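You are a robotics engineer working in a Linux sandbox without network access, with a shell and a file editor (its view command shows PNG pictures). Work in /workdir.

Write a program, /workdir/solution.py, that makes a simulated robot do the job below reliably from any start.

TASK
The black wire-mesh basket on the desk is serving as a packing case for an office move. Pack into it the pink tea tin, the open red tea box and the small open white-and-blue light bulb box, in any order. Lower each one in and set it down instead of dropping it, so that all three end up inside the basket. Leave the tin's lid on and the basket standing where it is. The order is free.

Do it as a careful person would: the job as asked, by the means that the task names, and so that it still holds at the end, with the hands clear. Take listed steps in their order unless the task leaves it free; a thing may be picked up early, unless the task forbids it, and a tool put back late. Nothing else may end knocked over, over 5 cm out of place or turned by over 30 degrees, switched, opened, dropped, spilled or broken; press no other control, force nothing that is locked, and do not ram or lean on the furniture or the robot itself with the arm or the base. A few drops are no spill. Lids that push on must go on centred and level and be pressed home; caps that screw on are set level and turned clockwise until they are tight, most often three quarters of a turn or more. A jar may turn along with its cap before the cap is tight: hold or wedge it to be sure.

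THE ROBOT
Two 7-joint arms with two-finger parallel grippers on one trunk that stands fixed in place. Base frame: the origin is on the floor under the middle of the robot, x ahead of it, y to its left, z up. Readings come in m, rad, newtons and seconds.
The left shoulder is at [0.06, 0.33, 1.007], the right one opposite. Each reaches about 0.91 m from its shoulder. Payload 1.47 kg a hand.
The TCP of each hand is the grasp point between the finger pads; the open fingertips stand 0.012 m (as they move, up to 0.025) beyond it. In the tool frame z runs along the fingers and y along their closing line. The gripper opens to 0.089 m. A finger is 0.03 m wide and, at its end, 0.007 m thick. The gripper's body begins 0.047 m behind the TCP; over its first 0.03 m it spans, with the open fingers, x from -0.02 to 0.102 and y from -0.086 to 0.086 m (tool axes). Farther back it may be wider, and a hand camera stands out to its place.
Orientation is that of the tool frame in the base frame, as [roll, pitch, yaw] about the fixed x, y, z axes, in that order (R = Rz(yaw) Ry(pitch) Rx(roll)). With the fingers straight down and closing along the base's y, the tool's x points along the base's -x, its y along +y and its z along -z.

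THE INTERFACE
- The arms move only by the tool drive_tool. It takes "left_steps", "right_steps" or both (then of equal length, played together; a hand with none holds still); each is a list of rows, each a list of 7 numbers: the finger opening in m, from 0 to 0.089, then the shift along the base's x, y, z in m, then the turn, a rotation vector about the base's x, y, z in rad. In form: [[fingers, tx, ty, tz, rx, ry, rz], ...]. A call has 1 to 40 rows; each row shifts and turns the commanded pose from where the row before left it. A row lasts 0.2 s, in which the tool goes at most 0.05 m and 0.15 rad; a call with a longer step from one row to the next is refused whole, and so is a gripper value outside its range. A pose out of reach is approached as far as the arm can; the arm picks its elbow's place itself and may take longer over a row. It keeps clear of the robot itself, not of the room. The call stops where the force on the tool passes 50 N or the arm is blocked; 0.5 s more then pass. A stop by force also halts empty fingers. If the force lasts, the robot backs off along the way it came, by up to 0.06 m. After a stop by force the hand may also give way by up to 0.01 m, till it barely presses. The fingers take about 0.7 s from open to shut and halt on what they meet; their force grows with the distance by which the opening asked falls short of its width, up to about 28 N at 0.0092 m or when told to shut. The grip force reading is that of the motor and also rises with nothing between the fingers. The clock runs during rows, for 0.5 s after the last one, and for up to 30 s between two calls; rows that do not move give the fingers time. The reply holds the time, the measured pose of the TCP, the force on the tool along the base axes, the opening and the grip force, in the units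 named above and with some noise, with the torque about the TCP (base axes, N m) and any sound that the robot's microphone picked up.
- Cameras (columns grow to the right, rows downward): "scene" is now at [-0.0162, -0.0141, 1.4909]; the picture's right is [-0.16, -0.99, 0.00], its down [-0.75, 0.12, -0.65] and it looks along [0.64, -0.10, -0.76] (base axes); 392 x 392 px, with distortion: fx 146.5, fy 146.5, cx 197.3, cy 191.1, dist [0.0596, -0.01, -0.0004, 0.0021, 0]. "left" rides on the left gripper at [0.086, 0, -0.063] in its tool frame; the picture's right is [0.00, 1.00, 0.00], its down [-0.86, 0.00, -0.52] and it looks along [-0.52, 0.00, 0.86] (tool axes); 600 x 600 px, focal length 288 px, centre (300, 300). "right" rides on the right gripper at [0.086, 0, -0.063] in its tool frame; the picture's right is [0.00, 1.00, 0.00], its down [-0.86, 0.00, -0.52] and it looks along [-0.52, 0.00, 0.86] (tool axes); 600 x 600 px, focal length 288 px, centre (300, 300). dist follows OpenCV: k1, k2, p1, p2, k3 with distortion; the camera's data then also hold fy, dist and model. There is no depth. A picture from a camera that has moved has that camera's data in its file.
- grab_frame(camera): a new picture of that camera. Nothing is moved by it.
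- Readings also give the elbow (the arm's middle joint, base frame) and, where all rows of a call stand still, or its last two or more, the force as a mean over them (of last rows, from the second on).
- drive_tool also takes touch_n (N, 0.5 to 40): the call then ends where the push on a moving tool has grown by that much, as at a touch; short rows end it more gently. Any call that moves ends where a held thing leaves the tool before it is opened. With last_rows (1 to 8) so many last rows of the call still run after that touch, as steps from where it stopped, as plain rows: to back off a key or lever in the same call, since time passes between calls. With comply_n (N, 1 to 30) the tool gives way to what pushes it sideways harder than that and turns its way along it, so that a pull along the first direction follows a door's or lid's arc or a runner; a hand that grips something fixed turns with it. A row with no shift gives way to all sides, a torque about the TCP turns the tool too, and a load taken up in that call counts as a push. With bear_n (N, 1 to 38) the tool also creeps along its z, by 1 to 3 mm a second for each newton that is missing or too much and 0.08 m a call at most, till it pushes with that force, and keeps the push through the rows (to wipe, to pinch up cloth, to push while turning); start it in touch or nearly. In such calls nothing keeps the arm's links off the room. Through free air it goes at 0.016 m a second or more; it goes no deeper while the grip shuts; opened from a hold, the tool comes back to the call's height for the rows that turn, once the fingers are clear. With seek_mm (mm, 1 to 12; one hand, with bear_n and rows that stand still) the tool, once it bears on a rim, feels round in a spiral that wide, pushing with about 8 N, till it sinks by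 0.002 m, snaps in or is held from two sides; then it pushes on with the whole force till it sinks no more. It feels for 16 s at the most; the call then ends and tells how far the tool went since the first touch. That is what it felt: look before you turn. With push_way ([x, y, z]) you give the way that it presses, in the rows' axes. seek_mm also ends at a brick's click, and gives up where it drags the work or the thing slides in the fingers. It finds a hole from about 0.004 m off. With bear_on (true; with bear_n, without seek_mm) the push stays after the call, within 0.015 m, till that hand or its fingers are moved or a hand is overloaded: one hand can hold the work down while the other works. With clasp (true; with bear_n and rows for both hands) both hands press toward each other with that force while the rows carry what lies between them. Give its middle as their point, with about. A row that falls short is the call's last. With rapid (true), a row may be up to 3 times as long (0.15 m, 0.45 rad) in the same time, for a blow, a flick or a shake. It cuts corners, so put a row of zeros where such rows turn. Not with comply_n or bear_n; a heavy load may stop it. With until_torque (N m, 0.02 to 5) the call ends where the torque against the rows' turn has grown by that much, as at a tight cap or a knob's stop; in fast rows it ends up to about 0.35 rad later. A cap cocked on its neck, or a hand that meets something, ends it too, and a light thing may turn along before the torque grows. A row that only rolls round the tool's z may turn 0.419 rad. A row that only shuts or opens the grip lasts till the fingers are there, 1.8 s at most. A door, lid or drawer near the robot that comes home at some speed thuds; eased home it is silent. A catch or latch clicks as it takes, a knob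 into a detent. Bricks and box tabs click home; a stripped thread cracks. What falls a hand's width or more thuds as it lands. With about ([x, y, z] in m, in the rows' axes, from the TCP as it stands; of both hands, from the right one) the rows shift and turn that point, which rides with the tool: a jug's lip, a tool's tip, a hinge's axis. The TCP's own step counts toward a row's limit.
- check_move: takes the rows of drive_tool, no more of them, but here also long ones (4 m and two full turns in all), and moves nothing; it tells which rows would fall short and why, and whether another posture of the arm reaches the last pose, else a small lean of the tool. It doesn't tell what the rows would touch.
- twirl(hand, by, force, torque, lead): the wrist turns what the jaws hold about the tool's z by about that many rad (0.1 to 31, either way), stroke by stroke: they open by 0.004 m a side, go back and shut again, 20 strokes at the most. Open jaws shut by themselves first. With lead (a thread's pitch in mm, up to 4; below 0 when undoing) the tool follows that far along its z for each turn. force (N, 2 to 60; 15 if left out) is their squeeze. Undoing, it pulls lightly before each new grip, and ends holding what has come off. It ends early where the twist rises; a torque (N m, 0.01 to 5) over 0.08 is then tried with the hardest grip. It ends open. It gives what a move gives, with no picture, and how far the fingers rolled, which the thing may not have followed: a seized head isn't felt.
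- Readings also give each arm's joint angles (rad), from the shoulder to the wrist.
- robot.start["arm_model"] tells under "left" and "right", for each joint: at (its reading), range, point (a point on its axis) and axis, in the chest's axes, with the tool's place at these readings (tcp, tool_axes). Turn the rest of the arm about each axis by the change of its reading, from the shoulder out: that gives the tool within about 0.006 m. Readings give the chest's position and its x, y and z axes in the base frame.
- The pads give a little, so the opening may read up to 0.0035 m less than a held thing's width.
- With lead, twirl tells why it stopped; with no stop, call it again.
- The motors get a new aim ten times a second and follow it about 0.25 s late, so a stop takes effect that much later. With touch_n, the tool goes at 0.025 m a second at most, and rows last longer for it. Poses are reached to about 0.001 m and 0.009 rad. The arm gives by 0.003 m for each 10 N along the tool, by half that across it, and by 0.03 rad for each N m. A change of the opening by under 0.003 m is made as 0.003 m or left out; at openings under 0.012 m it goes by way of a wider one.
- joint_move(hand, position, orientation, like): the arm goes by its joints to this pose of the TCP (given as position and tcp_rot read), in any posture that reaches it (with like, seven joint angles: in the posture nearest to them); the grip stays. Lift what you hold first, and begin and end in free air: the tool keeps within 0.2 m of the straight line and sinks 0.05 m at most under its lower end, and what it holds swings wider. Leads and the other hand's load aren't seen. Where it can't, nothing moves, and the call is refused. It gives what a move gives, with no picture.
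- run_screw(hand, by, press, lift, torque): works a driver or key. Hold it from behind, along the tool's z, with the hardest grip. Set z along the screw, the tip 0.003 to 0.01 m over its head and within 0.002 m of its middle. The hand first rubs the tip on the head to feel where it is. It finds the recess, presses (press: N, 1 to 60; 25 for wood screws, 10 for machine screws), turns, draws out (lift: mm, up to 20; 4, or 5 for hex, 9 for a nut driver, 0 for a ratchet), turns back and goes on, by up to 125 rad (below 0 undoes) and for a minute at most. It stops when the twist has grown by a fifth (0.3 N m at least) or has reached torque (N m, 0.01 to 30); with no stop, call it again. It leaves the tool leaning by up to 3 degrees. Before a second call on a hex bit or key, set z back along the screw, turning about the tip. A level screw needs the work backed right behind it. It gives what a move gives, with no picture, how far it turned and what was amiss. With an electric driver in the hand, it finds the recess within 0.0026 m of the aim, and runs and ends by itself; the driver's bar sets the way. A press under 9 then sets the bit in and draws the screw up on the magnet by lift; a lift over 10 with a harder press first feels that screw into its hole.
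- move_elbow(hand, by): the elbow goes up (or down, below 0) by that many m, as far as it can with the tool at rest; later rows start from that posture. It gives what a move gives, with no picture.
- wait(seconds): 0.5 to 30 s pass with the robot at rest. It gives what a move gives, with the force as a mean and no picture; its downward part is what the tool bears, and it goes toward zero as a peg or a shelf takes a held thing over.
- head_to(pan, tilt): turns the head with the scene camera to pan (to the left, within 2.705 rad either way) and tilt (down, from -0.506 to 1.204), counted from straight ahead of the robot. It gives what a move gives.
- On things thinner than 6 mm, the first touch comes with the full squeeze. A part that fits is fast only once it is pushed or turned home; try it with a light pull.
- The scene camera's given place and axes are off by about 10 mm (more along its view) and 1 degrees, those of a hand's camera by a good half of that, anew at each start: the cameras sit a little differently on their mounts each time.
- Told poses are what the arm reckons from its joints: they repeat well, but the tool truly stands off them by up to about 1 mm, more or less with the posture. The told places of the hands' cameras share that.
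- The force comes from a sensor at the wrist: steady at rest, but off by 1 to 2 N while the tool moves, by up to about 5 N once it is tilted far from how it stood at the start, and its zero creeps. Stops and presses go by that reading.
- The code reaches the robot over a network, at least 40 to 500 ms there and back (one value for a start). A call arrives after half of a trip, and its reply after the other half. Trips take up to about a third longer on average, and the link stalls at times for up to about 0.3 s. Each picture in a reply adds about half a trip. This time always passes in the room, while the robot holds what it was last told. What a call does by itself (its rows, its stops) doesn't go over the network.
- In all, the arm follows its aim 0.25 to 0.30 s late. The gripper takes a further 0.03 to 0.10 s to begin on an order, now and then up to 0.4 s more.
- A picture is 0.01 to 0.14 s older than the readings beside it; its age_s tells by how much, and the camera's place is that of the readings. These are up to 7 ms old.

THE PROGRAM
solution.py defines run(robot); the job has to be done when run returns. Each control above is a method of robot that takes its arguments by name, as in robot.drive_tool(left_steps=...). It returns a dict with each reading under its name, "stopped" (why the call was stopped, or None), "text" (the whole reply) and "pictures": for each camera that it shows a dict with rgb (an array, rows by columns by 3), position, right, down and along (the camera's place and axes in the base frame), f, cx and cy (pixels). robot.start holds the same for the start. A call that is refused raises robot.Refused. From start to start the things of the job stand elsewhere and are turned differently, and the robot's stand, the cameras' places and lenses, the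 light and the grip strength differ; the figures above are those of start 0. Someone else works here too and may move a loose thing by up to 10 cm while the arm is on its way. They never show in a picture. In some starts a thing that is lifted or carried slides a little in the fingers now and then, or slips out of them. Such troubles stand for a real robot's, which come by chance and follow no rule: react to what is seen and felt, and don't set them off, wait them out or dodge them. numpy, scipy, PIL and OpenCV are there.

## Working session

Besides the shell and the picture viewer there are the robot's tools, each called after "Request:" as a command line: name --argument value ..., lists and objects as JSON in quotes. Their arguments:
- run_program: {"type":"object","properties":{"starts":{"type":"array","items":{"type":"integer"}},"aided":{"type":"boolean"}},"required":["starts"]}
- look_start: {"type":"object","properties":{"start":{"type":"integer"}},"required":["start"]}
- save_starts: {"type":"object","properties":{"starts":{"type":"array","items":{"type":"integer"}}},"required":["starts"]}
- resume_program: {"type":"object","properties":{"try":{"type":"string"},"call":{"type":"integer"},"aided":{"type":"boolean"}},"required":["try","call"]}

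Start 0 reads:
time: 0.0
left_position: [0.32, -0.0097, 1.2314]
left_tcp_rot: [-3.141, 0.0, -3.141]
left_wrist_force: [0.0, 0.0, 0.0]
left_wrist_torque: [0.0, 0.0, 0.0]
left_finger_gap: 0.0888
left_gripper_force: 0.1
left_joint angles: [0.81, -0.014, 0.106, 1.278, 0.002, 1.876, -2.225]
left_elbow: [0.0889, 0.2909, 1.3009]
right_position: [0.2899, -0.2631, 1.264]
right_tcp_rot: [3.14, 0.002, -3.14]
right_wrist_force: [0.0, 0.0, 0.0]
right_wrist_torque: [0.0, 0.0, 0.0]
right_finger_gap: 0.0888
right_gripper_force: 0.0
right_joint angles: [1.173, -0.646, -0.391, 1.621, -0.271, 2.108, -2.431]
right_elbow: [0.0251, -0.464, 1.2701]
chest position: [0.0, -0.0001, 1.0069]
chest axes: [[1.0, 0.0, 0.0], [0.0, 1.0, 0.0], [0.0, 0.0, 1.0]]
head pan, tilt: [-0.162, 0.869]
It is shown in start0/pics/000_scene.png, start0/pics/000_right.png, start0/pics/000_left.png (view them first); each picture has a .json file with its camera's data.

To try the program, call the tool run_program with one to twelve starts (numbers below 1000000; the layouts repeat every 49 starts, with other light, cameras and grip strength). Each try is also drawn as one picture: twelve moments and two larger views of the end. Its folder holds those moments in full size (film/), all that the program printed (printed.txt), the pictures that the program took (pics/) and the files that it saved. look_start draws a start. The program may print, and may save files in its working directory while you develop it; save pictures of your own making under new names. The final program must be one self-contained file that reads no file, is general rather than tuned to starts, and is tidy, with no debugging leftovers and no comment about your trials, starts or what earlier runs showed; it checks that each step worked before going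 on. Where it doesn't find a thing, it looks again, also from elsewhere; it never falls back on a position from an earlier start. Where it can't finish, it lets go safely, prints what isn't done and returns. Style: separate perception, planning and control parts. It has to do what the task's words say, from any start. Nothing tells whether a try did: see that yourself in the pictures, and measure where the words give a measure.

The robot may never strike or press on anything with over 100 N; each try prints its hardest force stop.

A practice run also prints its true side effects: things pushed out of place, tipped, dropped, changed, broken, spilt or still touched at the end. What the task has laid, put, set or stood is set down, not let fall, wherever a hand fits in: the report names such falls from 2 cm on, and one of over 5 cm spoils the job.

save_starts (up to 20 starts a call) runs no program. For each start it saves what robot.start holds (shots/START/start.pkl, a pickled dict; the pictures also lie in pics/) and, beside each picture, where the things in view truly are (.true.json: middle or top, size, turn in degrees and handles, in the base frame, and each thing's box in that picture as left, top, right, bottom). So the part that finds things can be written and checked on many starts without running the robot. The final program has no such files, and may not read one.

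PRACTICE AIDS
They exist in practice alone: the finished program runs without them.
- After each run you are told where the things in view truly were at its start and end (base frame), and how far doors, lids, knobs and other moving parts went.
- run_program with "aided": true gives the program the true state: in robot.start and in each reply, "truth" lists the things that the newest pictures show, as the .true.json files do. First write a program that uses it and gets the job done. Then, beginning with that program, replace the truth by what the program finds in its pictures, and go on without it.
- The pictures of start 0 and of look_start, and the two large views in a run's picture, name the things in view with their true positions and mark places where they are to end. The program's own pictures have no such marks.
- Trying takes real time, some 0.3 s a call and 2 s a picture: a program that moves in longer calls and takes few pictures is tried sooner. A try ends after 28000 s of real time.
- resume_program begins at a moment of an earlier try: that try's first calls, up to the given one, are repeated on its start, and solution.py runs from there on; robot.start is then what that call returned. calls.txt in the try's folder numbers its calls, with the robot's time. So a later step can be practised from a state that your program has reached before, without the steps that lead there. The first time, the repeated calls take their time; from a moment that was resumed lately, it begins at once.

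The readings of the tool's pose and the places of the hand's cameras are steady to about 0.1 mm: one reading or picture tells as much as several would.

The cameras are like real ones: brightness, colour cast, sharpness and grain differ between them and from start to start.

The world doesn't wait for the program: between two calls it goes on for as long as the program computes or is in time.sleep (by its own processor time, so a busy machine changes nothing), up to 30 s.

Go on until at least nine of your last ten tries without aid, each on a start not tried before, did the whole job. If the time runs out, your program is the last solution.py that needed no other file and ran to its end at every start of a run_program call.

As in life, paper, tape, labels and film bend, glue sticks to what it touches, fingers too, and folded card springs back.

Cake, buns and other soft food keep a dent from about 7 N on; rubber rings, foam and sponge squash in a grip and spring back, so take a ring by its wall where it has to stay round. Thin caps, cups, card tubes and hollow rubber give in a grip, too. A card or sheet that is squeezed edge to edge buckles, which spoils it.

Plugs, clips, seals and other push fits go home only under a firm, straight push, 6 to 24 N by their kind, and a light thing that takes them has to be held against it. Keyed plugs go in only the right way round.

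```bash
cd /workdir; ls -laR . | head -50; cat start0/pics/*.json; nproc; free -g; python3 -c "import numpy, scipy, cv2, PIL; print(numpy.__version__, scipy.__version__, cv2.__version__, PIL.__version__)"; python3 --version; pip list 2>/dev/null | head -50
```

```text
.:
total 16
drwxr-xr-x  4 agent agent 4096 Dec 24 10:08 .
drwxr-xr-x 22 root  root  4096 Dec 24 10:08 ..
drwxr-xr-x  2 agent agent 4096 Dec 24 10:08 pics
drwxr-xr-x  3 agent agent 4096 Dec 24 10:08 start0

./pics:
total 8
drwxr-xr-x 2 agent agent 4096 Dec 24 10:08 .
drwxr-xr-x 4 agent agent 4096 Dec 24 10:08 ..

./start0:
total 12
drwxr-xr-x 3 agent agent 4096 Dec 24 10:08 .
drwxr-xr-x 4 agent agent 4096 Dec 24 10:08 ..
drwxr-xr-x 2 agent agent 4096 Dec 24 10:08 pics

./start0/pics:
total 1228
drwxr-xr-x 2 agent agent   4096 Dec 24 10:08 .
drwxr-xr-x 3 agent agent   4096 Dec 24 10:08 ..
-rw-r--r-- 1 agent agent    195 Jan  1  1970 000_left.json
-rw-r--r-- 1 agent agent 532784 Jan  1  1970 000_left.png
-rw-r--r-- 1 agent agent    196 Jan  1  1970 000_right.json
-rw-r--r-- 1 agent agent 463441 Jan  1  1970 000_right.png
-rw-r--r-- 1 agent agent    278 Jan  1  1970 000_scene.json
-rw-r--r-- 1 agent agent 230782 Jan  1  1970 000_scene.png
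{"position": [0.2334, -0.0097, 1.2944], "right": [0.0006, 1.0, -0.0016], "down": [0.8554, 0.0003, 0.518], "along": [0.518, -0.0016, -0.8554], "f": 288.0, "cx": 300.0, "cy": 300.0, "age_s": 0.114}{"position": [0.2034, -0.2634, 1.3275], "right": [-0.0021, 1.0, 0.0001], "down": [0.8545, 0.0017, 0.5195], "along": [0.5195, 0.0012, -0.8545], "f": 288.0, "cx": 300.0, "cy": 300.0, "age_s": 0.115}{"position": [-0.0162, -0.0141, 1.4909], "right": [-0.1619, -0.9868, 0.0], "down": [-0.7535, 0.1237, -0.6457], "along": [0.6371, -0.1045, -0.7636], "f": 146.5, "cx": 197.3, "cy": 191.1, "fy": 146.5, "dist": [0.0596, -0.01, -0.0004, 0.0021, 0], "model": "radial", "age_s": 0.094}2
               total        used        free      shared  buff/cache   available
Mem:               3           0           3           0           0           3
Swap:              0           0           0
2.3.5 1.16.1 4.12.0 12.3.0
Python 3.13.15
```

View /workdir/start0/pics/000_scene.png

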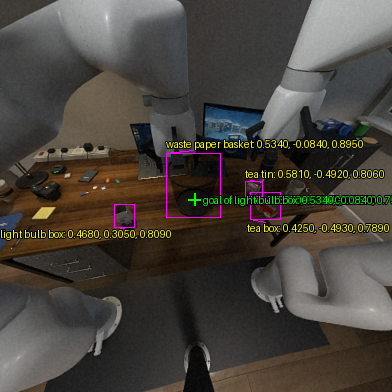

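View /workdir/start0/pics/000_right.png

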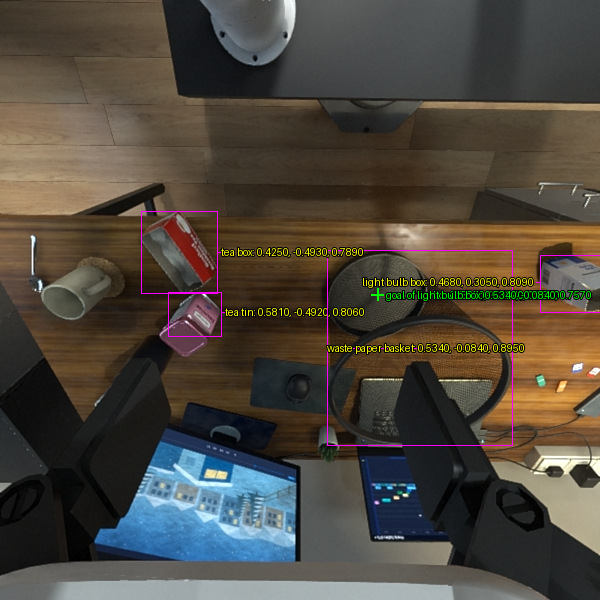

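View /workdir/start0/pics/000_left.png

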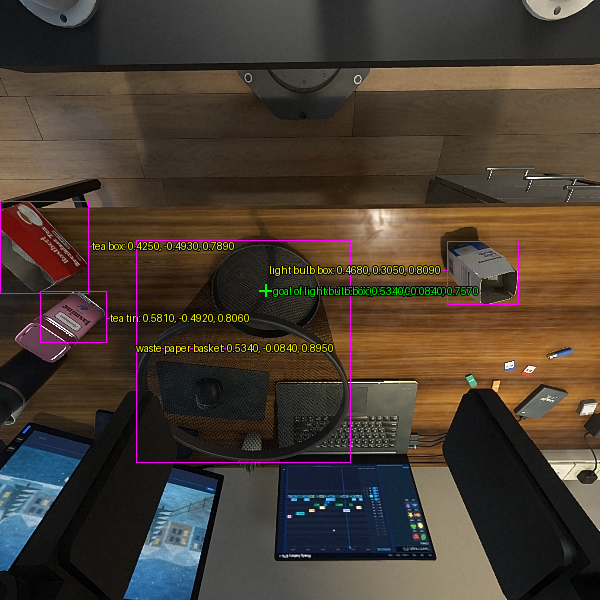

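Request:
save_starts --starts '[0,1,2,3,4,5,6,7,8,9,10,11,12,13,14,15,16,17,18,19]'

```text
shots/0: start.pkl, pics/000_scene.true.json, pics/000_right.true.json, pics/000_left.true.json
shots/1: start.pkl, pics/000_scene.true.json, pics/000_right.true.json, pics/000_left.true.json
shots/2: start.pkl, pics/000_scene.true.json, pics/000_right.true.json, pics/000_left.true.json
shots/3: start.pkl, pics/000_scene.true.json, pics/000_right.true.json, pics/000_left.true.json
shots/4: start.pkl, pics/000_scene.true.json, pics/000_right.true.json, pics/000_left.true.json
shots/5: start.pkl, pics/000_scene.true.json, pics/000_right.true.json, pics/000_left.true.json
shots/6: start.pkl, pics/000_scene.true.json, pics/000_right.true.json, pics/000_left.true.json
shots/7: start.pkl, pics/000_scene.true.json, pics/000_right.true.json, pics/000_left.true.json
shots/8: start.pkl, pics/000_scene.true.json, pics/000_right.true.json, pics/000_left.true.json
shots/9: start.pkl, pics/000_scene.true.json, pics/000_right.true.json, pics/000_left.true.json
shots/10: start.pkl, pics/000_scene.true.json, pics/000_right.true.json, pics/000_left.true.json
shots/11: start.pkl, pics/000_scene.true.json, pics/000_right.true.json, pics/000_left.true.json
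shots/12: start.pkl, pics/000_scene.true.json, pics/000_right.true.json, pics/000_left.true.json
shots/13: start.pkl, pics/000_scene.true.json, pics/000_right.true.json, pics/000_left.true.json
shots/14: start.pkl, pics/000_scene.true.json, pics/000_right.true.json, pics/000_left.true.json
shots/15: start.pkl, pics/000_scene.true.json, pics/000_right.true.json, pics/000_left.true.json
shots/16: start.pkl, pics/000_scene.true.json, pics/000_right.true.json, pics/000_left.true.json
shots/17: start.pkl, pics/000_scene.true.json, pics/000_right.true.json, pics/000_left.true.json
shots/18: start.pkl, pics/000_scene.true.json, pics/000_right.true.json, pics/000_left.true.json
shots/19: start.pkl, pics/000_scene.true.json, pics/000_right.true.json, pics/000_left.true.json
```

Request:
save_starts --starts '[20,21,22,23,24,25,26,27,28,29,30,31,32,33,34,35,36,37,38,39]'

```text
shots/20: start.pkl, pics/000_scene.true.json, pics/000_right.true.json, pics/000_left.true.json
shots/21: start.pkl, pics/000_scene.true.json, pics/000_right.true.json, pics/000_left.true.json
shots/22: start.pkl, pics/000_scene.true.json, pics/000_right.true.json, pics/000_left.true.json
shots/23: start.pkl, pics/000_scene.true.json, pics/000_right.true.json, pics/000_left.true.json
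shots/24: start.pkl, pics/000_scene.true.json, pics/000_right.true.json, pics/000_left.true.json
shots/25: start.pkl, pics/000_scene.true.json, pics/000_right.true.json, pics/000_left.true.json
shots/26: start.pkl, pics/000_scene.true.json, pics/000_right.true.json, pics/000_left.true.json
shots/27: start.pkl, pics/000_scene.true.json, pics/000_right.true.json, pics/000_left.true.json
shots/28: start.pkl, pics/000_scene.true.json, pics/000_right.true.json, pics/000_left.true.json
shots/29: start.pkl, pics/000_scene.true.json, pics/000_right.true.json, pics/000_left.true.json
shots/30: start.pkl, pics/000_scene.true.json, pics/000_right.true.json, pics/000_left.true.json
shots/31: start.pkl, pics/000_scene.true.json, pics/000_right.true.json, pics/000_left.true.json
shots/32: start.pkl, pics/000_scene.true.json, pics/000_right.true.json, pics/000_left.true.json
shots/33: start.pkl, pics/000_scene.true.json, pics/000_right.true.json, pics/000_left.true.json
shots/34: start.pkl, pics/000_scene.true.json, pics/000_right.true.json, pics/000_left.true.json
shots/35: start.pkl, pics/000_scene.true.json, pics/000_right.true.json, pics/000_left.true.json
shots/36: start.pkl, pics/000_scene.true.json, pics/000_right.true.json, pics/000_left.true.json
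shots/37: start.pkl, pics/000_scene.true.json, pics/000_right.true.json, pics/000_left.true.json
shots/38: start.pkl, pics/000_scene.true.json, pics/000_right.true.json, pics/000_left.true.json
shots/39: start.pkl, pics/000_scene.true.json, pics/000_right.true.json, pics/000_left.true.json
```

```bash
cd /workdir; ls -laR shots/0; cat shots/0/pics/*.true.json; python3 -c "
import pickle, pprint
d=pickle.load(open('shots/0/start.pkl','rb'))
for k,v in d.items():
    if k=='pictures':
        for c,p in v.items(): print(c,{a:(b if a!='rgb' else b.shape) for a,b in p.items()})
    else: print(k, v)
"
```

```text
shots/0:
total 2580
drwxr-xr-x  3 agent agent    4096 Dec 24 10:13 .
drwxr-xr-x 42 agent agent    4096 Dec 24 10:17 ..
drwxr-xr-x  2 agent agent    4096 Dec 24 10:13 pics
-rw-r--r--  1 agent agent 2625853 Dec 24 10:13 start.pkl

shots/0/pics:
total 1272
drwxr-xr-x 2 agent agent   4096 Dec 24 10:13 .
drwxr-xr-x 3 agent agent   4096 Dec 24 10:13 ..
-rw-r--r-- 1 agent agent    195 Jan  1  1970 000_left.json
-rw-r--r-- 1 agent agent 543787 Jan  1  1970 000_left.png
-rw-r--r-- 1 agent agent    712 Jan  1  1970 000_left.true.json
-rw-r--r-- 1 agent agent    196 Jan  1  1970 000_right.json
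-rw-r--r-- 1 agent agent 481080 Jan  1  1970 000_right.png
-rw-r--r-- 1 agent agent    716 Jan  1  1970 000_right.true.json
-rw-r--r-- 1 agent agent    278 Jan  1  1970 000_scene.json
-rw-r--r-- 1 agent agent 238962 Jan  1  1970 000_scene.png
-rw-r--r-- 1 agent agent    716 Jan  1  1970 000_scene.true.json
{"time_s": 0.0, "things": [{"name": "tea tin", "centre": [0.581, -0.492, 0.806], "size": [0.074, 0.074, 0.113], "yaw": -144.0, "tilt": 0, "foot_top_z": [0.75, 0.863], "box": [40, 291, 106, 342]}, {"name": "waste paper basket", "centre": [0.534, -0.084, 0.895], "size": [0.26, 0.26, 0.29], "yaw": 32.0, "tilt": 0, "foot_top_z": [0.75, 1.04], "box": [136, 240, 350, 462]}, {"name": "tea box", "centre": [0.425, -0.493, 0.789], "size": [0.14, 0.066, 0.078], "yaw": -155.0, "tilt": 0, "foot_top_z": [0.75, 0.828], "box": [0, 201, 88, 293]}, {"name": "light bulb box", "centre": [0.468, 0.305, 0.809], "size": [0.062, 0.062, 0.118], "yaw": 107.0, "tilt": 0, "foot_top_z": [0.75, 0.868], "box": [447, 241, 518, 304]}]}{"time_s": 0.0, "things": [{"name": "tea tin", "centre": [0.581, -0.492, 0.806], "size": [0.074, 0.074, 0.113], "yaw": -144.0, "tilt": 0, "foot_top_z": [0.75, 0.863], "box": [168, 292, 221, 336]}, {"name": "waste paper basket", "centre": [0.534, -0.084, 0.895], "size": [0.26, 0.26, 0.29], "yaw": 32.0, "tilt": 0, "foot_top_z": [0.75, 1.04], "box": [327, 250, 512, 445]}, {"name": "tea box", "centre": [0.425, -0.493, 0.789], "size": [0.14, 0.066, 0.078], "yaw": -155.0, "tilt": 0, "foot_top_z": [0.75, 0.828], "box": [141, 211, 217, 293]}, {"name": "light bulb box", "centre": [0.468, 0.305, 0.809], "size": [0.062, 0.062, 0.118], "yaw": 107.0, "tilt": 0, "foot_top_z": [0.75, 0.868], "box": [540, 255, 600, 312]}]}{"time_s": 0.0, "things": [{"name": "tea tin", "centre": [0.581,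 -0.492, 0.806], "size": [0.074, 0.074, 0.113], "yaw": -144.0, "tilt": 0, "foot_top_z": [0.75, 0.863], "box": [245, 181, 262, 196]}, {"name": "waste paper basket", "centre": [0.534, -0.084, 0.895], "size": [0.26, 0.26, 0.29], "yaw": 32.0, "tilt": 0, "foot_top_z": [0.75, 1.04], "box": [166, 153, 220, 217]}, {"name": "tea box", "centre": [0.425, -0.493, 0.789], "size": [0.14, 0.066, 0.078], "yaw": -155.0, "tilt": 0, "foot_top_z": [0.75, 0.828], "box": [250, 192, 280, 219]}, {"name": "light bulb box", "centre": [0.468, 0.305, 0.809], "size": [0.062, 0.062, 0.118], "yaw": 107.0, "tilt": 0, "foot_top_z": [0.75, 0.868], "box": [114, 204, 134, 227]}]}stopped None
text time: 0.0
left_position: [0.32, -0.0097, 1.2314]
left_tcp_rot: [-3.141, 0.0, -3.141]
left_wrist_force: [0.0, 0.0, 0.0]
left_wrist_torque: [0.0, 0.0, 0.0]
left_finger_gap: 0.0888
left_gripper_force: 0.1
left_joint angles: [0.81, -0.014, 0.106, 1.278, 0.002, 1.876, -2.225]
left_elbow: [0.0889, 0.2909, 1.3009]
right_position: [0.2899, -0.2631, 1.264]
right_tcp_rot: [3.14, 0.002, -3.14]
right_wrist_force: [0.0, 0.0, 0.0]
right_wrist_torque: [0.0, 0.0, 0.0]
right_finger_gap: 0.0888
right_gripper_force: 0.0
right_joint angles: [1.173, -0.646, -0.391, 1.621, -0.271, 2.108, -2.431]
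right_elbow: [0.0251, -0.464, 1.2701]
chest position: [0.0, -0.0001, 1.0069]
chest axes: [[1.0, 0.0, 0.0], [0.0, 1.0, 0.0], [0.0, 0.0, 1.0]]
head pan, tilt: [-0.162, 0.869]
time 0.0
left_position [0.32, -0.0097, 1.2314]
left_tcp_rot [-3.141, 0.0, -3.141]
left_wrist_force [0.0, 0.0, 0.0]
left_wrist_torque [0.0, 0.0, 0.0]
left_finger_gap 0.0888
left_gripper_force 0.1
left_joint angles [0.81, -0.014, 0.106, 1.278, 0.002, 1.876, -2.225]
left_elbow [0.0889, 0.2909, 1.3009]
right_position [0.2899, -0.2631, 1.264]
right_tcp_rot [3.14, 0.002, -3.14]
right_wrist_force [0.0, 0.0, 0.0]
right_wrist_torque [0.0, 0.0, 0.0]
right_finger_gap 0.0888
right_gripper_force 0.0
right_joint angles [1.173, -0.646, -0.391, 1.621, -0.271, 2.108, -2.431]
right_elbow [0.0251, -0.464, 1.2701]
chest position [0.0, -0.0001, 1.0069]
chest axes [[1.0, 0.0, 0.0], [0.0, 1.0, 0.0], [0.0, 0.0, 1.0]]
head pan, tilt [-0.162, 0.869]
scene {'position': array([-0.0162, -0.0141,  1.4909]), 'right': array([-0.1619, -0.9868,  0.    ]), 'down': array([-0.7535,  0.1237, -0.6457]), 'along': array([ 0.6371, -0.1045, -0.7636]), 'f': 146.5, 'cx': 197.3, 'cy': 191.1, 'fy': 146.5, 'dist': array([ 0.0596, -0.01  , -0.0004,  0.0021,  0.    ]), 'model': 'radial', 'age_s': 0.094, 'rgb': (392, 392, 3)}
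right {'position': array([ 0.2034, -0.2634,  1.3275]), 'right': array([-2.1e-03,  1.0e+00,  1.0e-04]), 'down': array([0.8545, 0.0017, 0.5195]), 'along': array([ 0.5195,  0.0012, -0.8545]), 'f': 288.0, 'cx': 300.0, 'cy': 300.0, 'age_s': 0.115, 'rgb': (600, 600, 3)}
left {'position': array([ 0.2334, -0.0097,  1.2944]), 'right': array([ 6.0e-04,  1.0e+00, -1.6e-03]), 'down': array([8.554e-01, 3.000e-04, 5.180e-01]), 'along': array([ 0.518 , -0.0016, -0.8554]), 'f': 288.0, 'cx': 300.0, 'cy': 300.0, 'age_s': 0.114, 'rgb': (600, 600, 3)}
arm_model {'left': {'at': [0.80931, -0.01326, 0.10699, 1.27723, 0.0014, 1.87675, -2.22547], 'range': [[-3.05433, 3.05433], [-2.02458, 2.05949], [-3.05433, 3.05433], [-0.05236, 3.15905], [-3.05433, 3.05433], [-1.65806, 3.10669], [-3.05433, 3.05433]], 'point': [[0.06, 0.33, 0.0], [0.06, 0.33, 0.0], [0.0573, 0.3328, 0.293], [0.0893, 0.2911, 0.2937], [0.2736, 0.0505, 0.4709], [0.2736, 0.0505, 0.4709], [0.3199, -0.0099, 0.374]], 'axis': [[0.0, 0.0, -1.0], [0.7238, 0.69, 0.0], [0.0091, -0.0095, -0.9999], [0.7934, 0.6088, 0.0014], [-0.58, 0.7566, -0.3018], [0.7936, 0.6084, 0.0001], [-0.0005, 0.0004, 1.0]], 'slides': [False, False, False, False, False, False, False], 'tcp': [0.32, -0.0099, 0.2242], 'tool_axes': [[-1.0, 0.0006, -0.0005], [0.0006, 1.0, -0.0004], [0.0005, -0.0004, -1.0]]}, 'right': {'at': [1.17269, -0.6449, -0.39095, 1.62159, -0.2707, 2.10888, -2.43107], 'range': [[-3.05433, 3.05433], [-2.02458, 2.05949], [-3.05433, 3.05433], [-0.05236, 3.15905], [-3.05433, 3.05433], [-1.65806, 3.10669], [-3.05433, 3.05433]], 'point': [[0.06, -0.33, 0.0], [0.06, -0.33, 0.0], [-0.0083, -0.4924, 0.2341], [0.0252, -0.4644, 0.2633], [0.2319, -0.3131, 0.5036], [0.2319, -0.3131, 0.5036], [0.2896, -0.2633, 0.4067]], 'axis': [[0.0, 0.0, 1.0], [-0.9218, 0.3877, 0.0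], [-0.2331, -0.5541, 0.7991], [-0.7341, 0.6392, 0.2291], [0.6488, 0.5607, 0.5144], [-0.6538, 0.7567, -0.0002], [0.0019, 0.0013, -1.0]], 'slides': [False, False, False, False, False, False, False], 'tcp': [0.2898, -0.2631, 0.2569], 'tool_axes': [[-1.0, -0.0021, -0.0019], [-0.0021, 1.0, 0.0013], [0.0019, 0.0013, -1.0]]}}
```

```bash
cd /workdir; cat > summ.py <<'E'
import json,pickle,glob
for s in range(40):
    d=pickle.load(open(f'shots/{s}/start.pkl','rb'))
    th={}
    for c in ['scene','left','right']:
        for t in json.load(open(f'shots/{s}/pics/000_{c}.true.json'))['things']:
            th[t['name']]=t
    print(s,' | '.join(f"{n[-6:]} {t['centre']} {t['yaw']:.0f}" for n,t in sorted(th.items())), 'L',d['left_position'],'R',d['right_position'])
    print('     ',[ (t['size'],t['tilt']) for n,t in sorted(th.items())], d['chest position'], d['head pan, tilt'], d['left_tcp_rot'])
E
python3 summ.py
```

```text
0 lb box [0.468, 0.305, 0.809] 107 | ea box [0.425, -0.493, 0.789] -155 | ea tin [0.581, -0.492, 0.806] -144 | basket [0.534, -0.084, 0.895] 32 L [0.32, -0.0097, 1.2314] R [0.2899, -0.2631, 1.264]
      [([0.062, 0.062, 0.118], 0), ([0.14, 0.066, 0.078], 0), ([0.074, 0.074, 0.113], 0), ([0.26, 0.26, 0.29], 0)] [0.0, -0.0001, 1.0069] [-0.162, 0.869] [-3.141, 0.0, -3.141]
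1 lb box [0.514, 0.538, 0.809] -66 | ea box [0.542, -0.279, 0.789] 69 | ea tin [0.687, -0.078, 0.806] -39 | basket [0.553, 0.233, 0.895] 122 L [0.2788, 0.1576, 1.282] R [0.3273, -0.3298, 1.2825]
      [([0.062, 0.062, 0.118], 0), ([0.14, 0.066, 0.078], 0), ([0.074, 0.074, 0.113], 0), ([0.26, 0.26, 0.29], 0)] [0.0001, 0.0001, 1.0071] [0.143, 0.906] [3.14, -0.002, 3.141]
2 lb box [0.552, 0.118, 0.809] -41 | ea box [0.553, -0.465, 0.789] -96 | ea tin [0.694, -0.38, 0.806] -117 | basket [0.642, -0.129, 0.895] 82 L [0.4624, -0.0042, 1.2305] R [0.2377, -0.2142, 1.3239]
      [([0.062, 0.062, 0.118], 0), ([0.14, 0.066, 0.078], 0), ([0.074, 0.074, 0.113], 0), ([0.26, 0.26, 0.29], 0)] [-0.0002, -0.0, 1.0068] [-0.157, 0.775] [3.141, 0.0, -3.142]
3 lb box [0.484, 0.359, 0.809] 108 | ea box [0.455, -0.318, 0.789] -17 | ea tin [0.6, -0.397, 0.806] -39 | basket [0.571, 0.043, 0.895] -27 L [0.3747, 0.1148, 1.2313] R [0.3502, -0.1753, 1.2311]
      [([0.062, 0.062, 0.118], 0), ([0.14, 0.066, 0.078], 0), ([0.074, 0.074, 0.113], 0), ([0.26, 0.26, 0.29], 0)] [-0.0, 0.0001, 1.0071] [0.009, 0.803] [3.141, 0.0, -3.14]
4 lb box [0.56, 0.211, 0.809] 68 | ea box [0.486, -0.532, 0.789] -27 | ea tin [0.554, -0.411, 0.806] -165 | basket [0.543, -0.193, 0.895] 167 L [0.3202, -0.0092, 1.2313] R [0.218, -0.2348, 1.3443]
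      [([0.062, 0.062, 0.118], 0), ([0.14, 0.066, 0.078], 0), ([0.074, 0.074, 0.113], 0), ([0.26, 0.26, 0.29], 0)] [0.0, -0.0, 1.007] [-0.262, 0.768] [-3.142, 0.0, -3.141]
5 lb box [0.54, 0.384, 0.809] -14 | ea box [0.482, -0.354, 0.789] 119 | ea tin [0.615, -0.495, 0.806] 180 | basket [0.57, 0.067, 0.895] 31 L [0.3872, 0.0549, 1.2313] R [0.3426, -0.1913, 1.2315]
      [([0.062, 0.062, 0.118], 0), ([0.14, 0.066, 0.078], 0), ([0.074, 0.074, 0.113], 0), ([0.26, 0.26, 0.29], 0)] [-0.0, -0.0001, 1.0071] [-0.093, 0.677] [3.142, 0.0, 3.141]
6 lb box [0.484, 0.41, 0.809] -25 | ea box [0.61, -0.061, 0.789] 24 | ea tin [0.491, -0.24, 0.806] -41 | basket [0.643, 0.191, 0.895] 86 L [0.2673, 0.1764, 1.3314] R [0.3096, -0.0812, 1.2767]
      [([0.062, 0.062, 0.118], 0), ([0.14, 0.066, 0.078], 0), ([0.074, 0.074, 0.113], 0), ([0.26, 0.26, 0.29], 0)] [0.0, -0.0, 1.0071] [0.178, 0.766] [-3.14, 0.002, -3.14]
7 lb box [0.496, 0.542, 0.809] -21 | ea box [0.484, -0.371, 0.789] 14 | ea tin [0.644, -0.253, 0.806] -37 | basket [0.597, 0.169, 0.895] 179 L [0.356, 0.1632, 1.231] R [0.3747, -0.1139, 1.2311]
      [([0.062, 0.062, 0.118], 0), ([0.14, 0.066, 0.078], 0), ([0.074, 0.074, 0.113], 0), ([0.26, 0.26, 0.29], 0)] [-0.0001, 0.0001, 1.007] [0.11, 0.771] [3.142, 0.0, 3.142]
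8 lb box [0.576, 0.253, 0.809] 5 | ea box [0.533, -0.509, 0.789] 138 | ea tin [0.58, -0.305, 0.806] 49 | basket [0.634, -0.075, 0.895] 82 L [0.3131, 0.0685, 1.231] R [0.3009, -0.2504, 1.2678]
      [([0.062, 0.062, 0.118], 0), ([0.14, 0.066, 0.078], 0), ([0.074, 0.074, 0.113], 0), ([0.26, 0.26, 0.29], 0)] [-0.0, 0.0, 1.0069] [-0.213, 0.778] [3.14, 0.0, 3.14]
9 lb box [0.554, 0.413, 0.809] -27 | ea box [0.488, -0.38, 0.789] 50 | ea tin [0.662, -0.269, 0.806] -103 | basket [0.537, 0.032, 0.895] 89 L [0.2971, 0.1204, 1.2816] R [0.3368, -0.1999, 1.2589]
      [([0.062, 0.062, 0.118], 0), ([0.14, 0.066, 0.078], 0), ([0.074, 0.074, 0.113], 0), ([0.26, 0.26, 0.29], 0)] [0.0001, 0.0002, 1.007] [-0.038, 0.819] [3.142, 0.0, -3.14]
10 lb box [0.477, 0.234, 0.809] 77 | ea box [0.517, -0.193, 0.789] 88 | ea tin [0.689, -0.203, 0.806] -45 | basket [0.688, 0.162, 0.895] 1 L [0.3054, 0.0973, 1.2928] R [0.3555, -0.1646, 1.2309]
      [([0.062, 0.062, 0.118], 0), ([0.14, 0.066, 0.078], 0), ([0.074, 0.074, 0.113], 0), ([0.26, 0.26, 0.29], 0)] [-0.0, 0.0002, 1.0071] [-0.033, 0.799] [-3.142, 0.0, 3.142]
11 lb box [0.502, 0.219, 0.809] -163 | ea box [0.553, -0.584, 0.789] 18 | ea tin [0.629, -0.455, 0.806] -49 | basket [0.598, -0.136, 0.895] 63 L [0.3201, -0.0094, 1.2315] R [0.2299, -0.2233, 1.3179]
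      [([0.062, 0.062, 0.118], 0), ([0.14, 0.066, 0.078], 0), ([0.074, 0.074, 0.113], 0), ([0.26, 0.26, 0.29], 0)] [0.0, -0.0, 1.007] [-0.215, 0.693] [3.141, 0.0, -3.141]
12 lb box [0.624, 0.344, 0.809] 156 | ea box [0.499, -0.433, 0.789] -55 | ea tin [0.682, -0.334, 0.806] -78 | basket [0.561, -0.092, 0.895] 51 L [0.3084, 0.0887, 1.269] R [0.3067, -0.2432, 1.2729]
      [([0.062, 0.062, 0.118], 0), ([0.14, 0.066, 0.078], 0), ([0.074, 0.074, 0.113], 0), ([0.26, 0.26, 0.29], 0)] [0.0001, 0.0, 1.0067] [-0.11, 0.717] [-3.141, 0.0, -3.142]
13 lb box [0.53, 0.231, 0.809] 99 | ea box [0.529, -0.584, 0.789] -147 | ea tin [0.479, -0.37, 0.806] 57 | basket [0.572, -0.05, 0.895] 136 L [0.3204, -0.0057, 1.2313] R [0.3014, -0.2513, 1.28]
      [([0.062, 0.062, 0.118], 0), ([0.14, 0.066, 0.078], 0), ([0.074, 0.074, 0.113], 0), ([0.26, 0.26, 0.29], 0)] [-0.0, 0.0003, 1.007] [-0.244, 0.873] [-3.14, 0.002, 3.142]
14 lb box [0.491, 0.004, 0.809] 4 | ea box [0.49, -0.559, 0.789] 24 | ea tin [0.501, -0.418, 0.806] 69 | basket [0.534, -0.21, 0.895] -92 L [0.3146, -0.0587, 1.2311] R [0.2152, -0.2376, 1.3386]
      [([0.062, 0.062, 0.118], 0), ([0.14, 0.066, 0.078], 0), ([0.074, 0.074, 0.113], 0), ([0.26, 0.26, 0.29], 0)] [0.0, -0.0, 1.0071] [-0.557, 0.672] [-3.141, 0.0, 3.14]
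15 lb box [0.665, 0.216, 0.809] -152 | ea box [0.526, -0.437, 0.789] 1 | ea tin [0.7, -0.458, 0.806] -159 | basket [0.596, -0.137, 0.895] 23 L [0.3154, 0.0562, 1.2311] R [0.3109, -0.2386, 1.2312]
      [([0.062, 0.062, 0.118], 0), ([0.14, 0.066, 0.078], 0), ([0.074, 0.074, 0.113], 0), ([0.26, 0.26, 0.29], 0)] [0.0, -0.0001, 1.0071] [-0.098, 0.827] [3.141, 0.0, -3.141]
16 lb box [0.58, 0.52, 0.809] 28 | ea box [0.524, -0.26, 0.789] -104 | ea tin [0.632, -0.155, 0.806] 92 | basket [0.558, 0.254, 0.895] -86 L [0.3454, 0.1846, 1.2313] R [0.4338, -0.3302, 1.2311]
      [([0.062, 0.062, 0.118], 0), ([0.14, 0.066, 0.078], 0), ([0.074, 0.074, 0.113], 0), ([0.26, 0.26, 0.29], 0)] [0.0001, -0.0, 1.007] [0.145, 0.899] [-3.14, 0.002, 3.14]
17 lb box [0.531, 0.235, 0.809] 74 | ea box [0.652, -0.489, 0.789] -81 | ea tin [0.614, -0.326, 0.806] 7 | basket [0.599, -0.092, 0.895] 100 L [0.3145, 0.0592, 1.2615] R [0.2665, -0.1786, 1.2982]
      [([0.062, 0.062, 0.118], 0), ([0.14, 0.066, 0.078], 0), ([0.074, 0.074, 0.113], 0), ([0.26, 0.26, 0.29], 0)] [-0.0001, -0.0002, 1.007] [-0.162, 0.705] [-3.142, 0.0, 3.14]
18 lb box [0.449, 0.182, 0.809] 163 | ea box [0.549, -0.35, 0.789] -176 | ea tin [0.675, -0.31, 0.806] -90 | basket [0.546, -0.084, 0.895] 169 L [0.3154, 0.0541, 1.2311] R [0.2665, -0.1771, 1.3132]
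      [([0.062, 0.062, 0.118], 0), ([0.14, 0.066, 0.078], 0), ([0.074, 0.074, 0.113], 0), ([0.26, 0.26, 0.29], 0)] [0.0001, 0.0002, 1.0069] [0.026, 0.707] [3.142, -0.002, -3.141]
19 lb box [0.469, 0.556, 0.809] 21 | ea box [0.499, -0.218, 0.789] -119 | ea tin [0.649, -0.153, 0.806] -173 | basket [0.565, 0.277, 0.895] -34 L [0.2744, 0.1655, 1.3028] R [0.3129, -0.0675, 1.2309]
      [([0.062, 0.062, 0.118], 0), ([0.14, 0.066, 0.078], 0), ([0.074, 0.074, 0.113], 0), ([0.26, 0.26, 0.29], 0)] [-0.0001, 0.0, 1.0071] [0.246, 0.768] [-3.142, 0.0, 3.141]
20 lb box [0.606, 0.37, 0.809] -128 | ea box [0.516, -0.358, 0.789] 171 | ea tin [0.567, -0.231, 0.806] -143 | basket [0.632, 0.052, 0.895] -22 L [0.3096, 0.0797, 1.2679] R [0.3564, -0.1623, 1.2557]
      [([0.062, 0.062, 0.118], 0), ([0.14, 0.066, 0.078], 0), ([0.074, 0.074, 0.113], 0), ([0.26, 0.26, 0.29], 0)] [0.0001, -0.0, 1.007] [0.016, 0.796] [3.142, -0.002, 3.138]
21 lb box [0.564, 0.201, 0.809] 101 | ea box [0.587, -0.454, 0.789] 166 | ea tin [0.671, -0.327, 0.806] 87 | basket [0.635, -0.094, 0.895] 101 L [0.318, 0.0433, 1.2954] R [0.2693, -0.1732, 1.3005]
      [([0.062, 0.062, 0.118], 0), ([0.14, 0.066, 0.078], 0), ([0.074, 0.074, 0.113], 0), ([0.26, 0.26, 0.29], 0)] [0.0001, -0.0, 1.0071] [-0.258, 0.862] [-3.14, 0.002, -3.14]
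22 lb box [0.407, 0.353, 0.809] -62 | ea box [0.453, -0.184, 0.789] 135 | ea tin [0.614, -0.124, 0.806] -108 | basket [0.589, 0.12, 0.895] 108 L [0.3321, 0.2081, 1.2792] R [0.3063, -0.0945, 1.2923]
      [([0.062, 0.062, 0.118], 0), ([0.14, 0.066, 0.078], 0), ([0.074, 0.074, 0.113], 0), ([0.26, 0.26, 0.29], 0)] [0.0001, 0.0, 1.0071] [0.086, 0.824] [3.141, 0.0, -3.142]
23 lb box [0.555, 0.363, 0.809] -72 | ea box [0.673, -0.312, 0.789] 156 | ea tin [0.691, -0.125, 0.806] -104 | basket [0.625, 0.173, 0.895] -90 L [0.2783, 0.1591, 1.3102] R [0.3743, -0.1155, 1.2311]
      [([0.062, 0.062, 0.118], 0), ([0.14, 0.066, 0.078], 0), ([0.074, 0.074, 0.113], 0), ([0.26, 0.26, 0.29], 0)] [0.0002, 0.0, 1.007] [0.007, 0.738] [-3.142, 0.0, 3.14]
24 lb box [0.519, 0.414, 0.809] 115 | ea box [0.608, -0.309, 0.789] 67 | ea tin [0.571, -0.47, 0.806] -4 | basket [0.552, 0.002, 0.895] -82 L [0.3058, 0.0964, 1.2924] R [0.343, -0.1894, 1.2725]
      [([0.062, 0.062, 0.118], 0), ([0.14, 0.066, 0.078], 0), ([0.074, 0.074, 0.113], 0), ([0.26, 0.26, 0.29], 0)] [-0.0001, -0.0, 1.0072] [-0.009, 0.735] [3.141, 0.0, 3.142]
25 lb box [0.592, 0.4, 0.809] 111 | ea box [0.511, -0.404, 0.789] 71 | ea tin [0.635, -0.215, 0.806] 49 | basket [0.576, 0.096, 0.895] -117 L [0.3592, 0.1561, 1.2553] R [0.3433, -0.1894, 1.2674]
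      [([0.062, 0.062, 0.118], 0), ([0.14, 0.066, 0.078], 0), ([0.074, 0.074, 0.113], 0), ([0.26, 0.26, 0.29], 0)] [0.0, -0.0001, 1.007] [-0.038, 0.789] [3.141, 0.0, 3.141]
26 lb box [0.514, 0.026, 0.809] -77 | ea box [0.501, -0.488, 0.789] 59 | ea tin [0.643, -0.524, 0.806] -50 | basket [0.633, -0.16, 0.895] 3 L [0.3191, -0.0275, 1.2309] R [0.2669, -0.2862, 1.2875]
      [([0.062, 0.062, 0.118], 0), ([0.14, 0.066, 0.078], 0), ([0.074, 0.074, 0.113], 0), ([0.26, 0.26, 0.29], 0)] [-0.0001, -0.0001, 1.007] [-0.478, 0.925] [-3.142, 0.0, 3.141]
27 lb box [0.463, 0.284, 0.809] -25 | ea box [0.606, -0.19, 0.789] -73 | ea tin [0.621, -0.329, 0.806] -70 | basket [0.665, 0.108, 0.895] 88 L [0.3101, 0.0816, 1.2897] R [0.3403, -0.1944, 1.2589]
      [([0.062, 0.062, 0.118], 0), ([0.14, 0.066, 0.078], 0), ([0.074, 0.074, 0.113], 0), ([0.26, 0.26, 0.29], 0)] [0.0001, -0.0, 1.007] [-0.077, 0.717] [-3.141, 0.0, -3.14]
28 lb box [0.456, 0.3, 0.809] 116 | ea box [0.467, -0.359, 0.789] 56 | ea tin [0.635, -0.424, 0.806] 153 | basket [0.567, 0.018, 0.895] 93 L [0.3157, 0.0555, 1.2682] R [0.3194, -0.2263, 1.2309]
      [([0.062, 0.062, 0.118], 0), ([0.14, 0.066, 0.078], 0), ([0.074, 0.074, 0.113], 0), ([0.26, 0.26, 0.29], 0)] [0.0, -0.0, 1.0069] [0.026, 0.948] [3.141, 0.0, -3.141]
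29 lb box [0.517, 0.245, 0.809] 149 | ea box [0.475, -0.364, 0.789] -169 | ea tin [0.568, -0.528, 0.806] -131 | basket [0.617, -0.09, 0.895] -84 L [0.4605, 0.0479, 1.2311] R [0.2701, -0.2836, 1.2937]
      [([0.062, 0.062, 0.118], 0), ([0.14, 0.066, 0.078], 0), ([0.074, 0.074, 0.113], 0), ([0.26, 0.26, 0.29], 0)] [0.0001, 0.0001, 1.007] [-0.169, 0.639] [3.14, 0.0, -3.14]
30 lb box [0.612, 0.341, 0.809] -61 | ea box [0.509, -0.353, 0.789] 10 | ea tin [0.682, -0.384, 0.806] -49 | basket [0.667, 0.128, 0.895] -99 L [0.3063, 0.0942, 1.2778] R [0.2656, -0.1783, 1.3289]
      [([0.062, 0.062, 0.118], 0), ([0.14, 0.066, 0.078], 0), ([0.074, 0.074, 0.113], 0), ([0.26, 0.26, 0.29], 0)] [0.0001, 0.0001, 1.0069] [0.073, 0.909] [3.142, 0.0, -3.142]
31 lb box [0.435, 0.466, 0.809] 5 | ea box [0.429, -0.211, 0.789] -1 | ea tin [0.564, -0.279, 0.806] -105 | basket [0.517, 0.047, 0.895] -166 L [0.3624, 0.1489, 1.2312] R [0.2902, -0.1352, 1.2798]
      [([0.062, 0.062, 0.118], 0), ([0.14, 0.066, 0.078], 0), ([0.074, 0.074, 0.113], 0), ([0.26, 0.26, 0.29], 0)] [0.0002, -0.0001, 1.0072] [0.138, 0.874] [3.142, 0.0, 3.142]
32 lid [0.588, -0.142, 0.857] 106 | lb box [0.636, 0.521, 0.809] -130 | ea box [0.426, -0.025, 0.789] 2 | ea tin [0.588, -0.142, 0.806] 106 | basket [0.504, 0.168, 0.895] -13 L [0.3044, 0.2468, 1.2757] R [0.4341, -0.3299, 1.2297]
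      [([0.082, 0.082, 0.018], 0), ([0.062, 0.062, 0.118], 0), ([0.14, 0.066, 0.078], 0), ([0.074, 0.074, 0.113], 0), ([0.26, 0.26, 0.29], 0)] [-0.0, 0.0002, 1.007] [0.185, 0.768] [-3.141, 0.0, -3.14]
33 lb box [0.573, 0.435, 0.809] -82 | ea box [0.428, -0.333, 0.789] 123 | ea tin [0.587, -0.337, 0.806] -145 | basket [0.605, 0.05, 0.895] -81 L [0.3781, 0.1017, 1.2313] R [0.3488, -0.1791, 1.2317]
      [([0.062, 0.062, 0.118], 0), ([0.14, 0.066, 0.078], 0), ([0.074, 0.074, 0.113], 0), ([0.26, 0.26, 0.29], 0)] [0.0, -0.0002, 1.007] [-0.007, 0.791] [3.141, 0.0, -3.141]
34 lb box [0.583, 0.581, 0.809] -141 | ea box [0.5, -0.191, 0.789] 129 | ea tin [0.584, 0.023, 0.806] 17 | basket [0.582, 0.353, 0.895] -98 L [0.2968, 0.2555, 1.2317] R [0.3189, -0.0375, 1.2309]
      [([0.062, 0.062, 0.118], 0), ([0.14, 0.066, 0.078], 0), ([0.074, 0.074, 0.113], 0), ([0.26, 0.26, 0.29], 0)] [-0.0001, 0.0, 1.007] [0.201, 0.784] [-3.142, 0.004, -3.142]
35 lb box [0.591, 0.155, 0.809] -12 | ea box [0.427, -0.335, 0.789] -143 | ea tin [0.535, -0.547, 0.806] -166 | basket [0.506, -0.052, 0.895] -80 L [0.3904, 0.0318, 1.2804] R [0.2118, -0.2407, 1.3482]
      [([0.062, 0.062, 0.118], 0), ([0.14, 0.066, 0.078], 0), ([0.074, 0.074, 0.113], 0), ([0.26, 0.26, 0.29], 0)] [-0.0002, -0.0001, 1.0071] [-0.243, 0.738] [3.141, 0.0, 3.141]
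36 lb box [0.486, 0.384, 0.809] 94 | ea box [0.522, -0.264, 0.789] 169 | ea tin [0.669, -0.136, 0.806] -10 | basket [0.648, 0.075, 0.895] 170 L [0.3505, 0.174, 1.2519] R [0.3514, -0.1711, 1.2305]
      [([0.062, 0.062, 0.118], 0), ([0.14, 0.066, 0.078], 0), ([0.074, 0.074, 0.113], 0), ([0.26, 0.26, 0.29], 0)] [0.0001, -0.0001, 1.007] [0.051, 0.798] [-3.14, 0.0, 3.14]
37 lb box [0.56, 0.331, 0.809] -22 | ea box [0.493, -0.216, 0.789] 146 | ea tin [0.511, -0.396, 0.806] -21 | basket [0.55, 0.099, 0.895] -155 L [0.3803, 0.0928, 1.2311] R [0.336, -0.2009, 1.2589]
      [([0.062, 0.062, 0.118], 0), ([0.14, 0.066, 0.078], 0), ([0.074, 0.074, 0.113], 0), ([0.26, 0.26, 0.29], 0)] [-0.0, -0.0001, 1.0071] [-0.075, 0.82] [-3.142, 0.0, 3.141]
38 lb box [0.544, 0.227, 0.809] -94 | ea box [0.68, -0.219, 0.789] 158 | ea tin [0.539, -0.416, 0.806] 138 | basket [0.586, 0.018, 0.895] 98 L [0.314, 0.0644, 1.2312] R [0.3168, -0.2301, 1.2308]
      [([0.062, 0.062, 0.118], 0), ([0.14, 0.066, 0.078], 0), ([0.074, 0.074, 0.113], 0), ([0.26, 0.26, 0.29], 0)] [-0.0001, 0.0001, 1.007] [-0.075, 0.63] [-3.141, 0.002, -3.141]
39 lb box [0.534, 0.207, 0.809] -65 | ea box [0.519, -0.495, 0.789] -100 | ea tin [0.626, -0.485, 0.806] -13 | basket [0.59, -0.217, 0.895] 83 L [0.3904, 0.0294, 1.2799] R [0.2832, -0.2708, 1.2669]
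      [([0.062, 0.062, 0.118], 0), ([0.14, 0.066, 0.078], 0), ([0.074, 0.074, 0.113], 0), ([0.26, 0.26, 0.29], 0)] [0.0001, -0.0001, 1.0068] [-0.244, 0.86] [3.141, 0.0, 3.142]
```

```bash
cd /workdir; mkdir -p viz; cat > mont.py <<'E'
import sys,cv2,numpy as np
def mont(ims,cols,size=None):
    if size: ims=[cv2.resize(i,size,interpolation=cv2.INTER_AREA) for i in ims]
    while len(ims)%cols: ims.append(np.zeros_like(ims[0]))
    return np.vstack([np.hstack(ims[i:i+cols]) for i in range(0,len(ims),cols)])
if __name__=='__main__':
    out=sys.argv[1]; cols=int(sys.argv[2]); sz=int(sys.argv[3])
    cv2.imwrite(out,mont([cv2.imread(f) for f in sys.argv[4:]],cols,(sz,sz)))
E
python3 mont.py viz/a.png 3 600 shots/{1,2,3,4,5,6}/pics/000_right.png
python3 mont.py viz/b.png 3 600 shots/{1,2,3,4,5,6}/pics/000_left.png
python3 mont.py viz/c.png 3 600 shots/{1,2,3,4,5,6}/pics/000_scene.png
```

```text
(no output)
```

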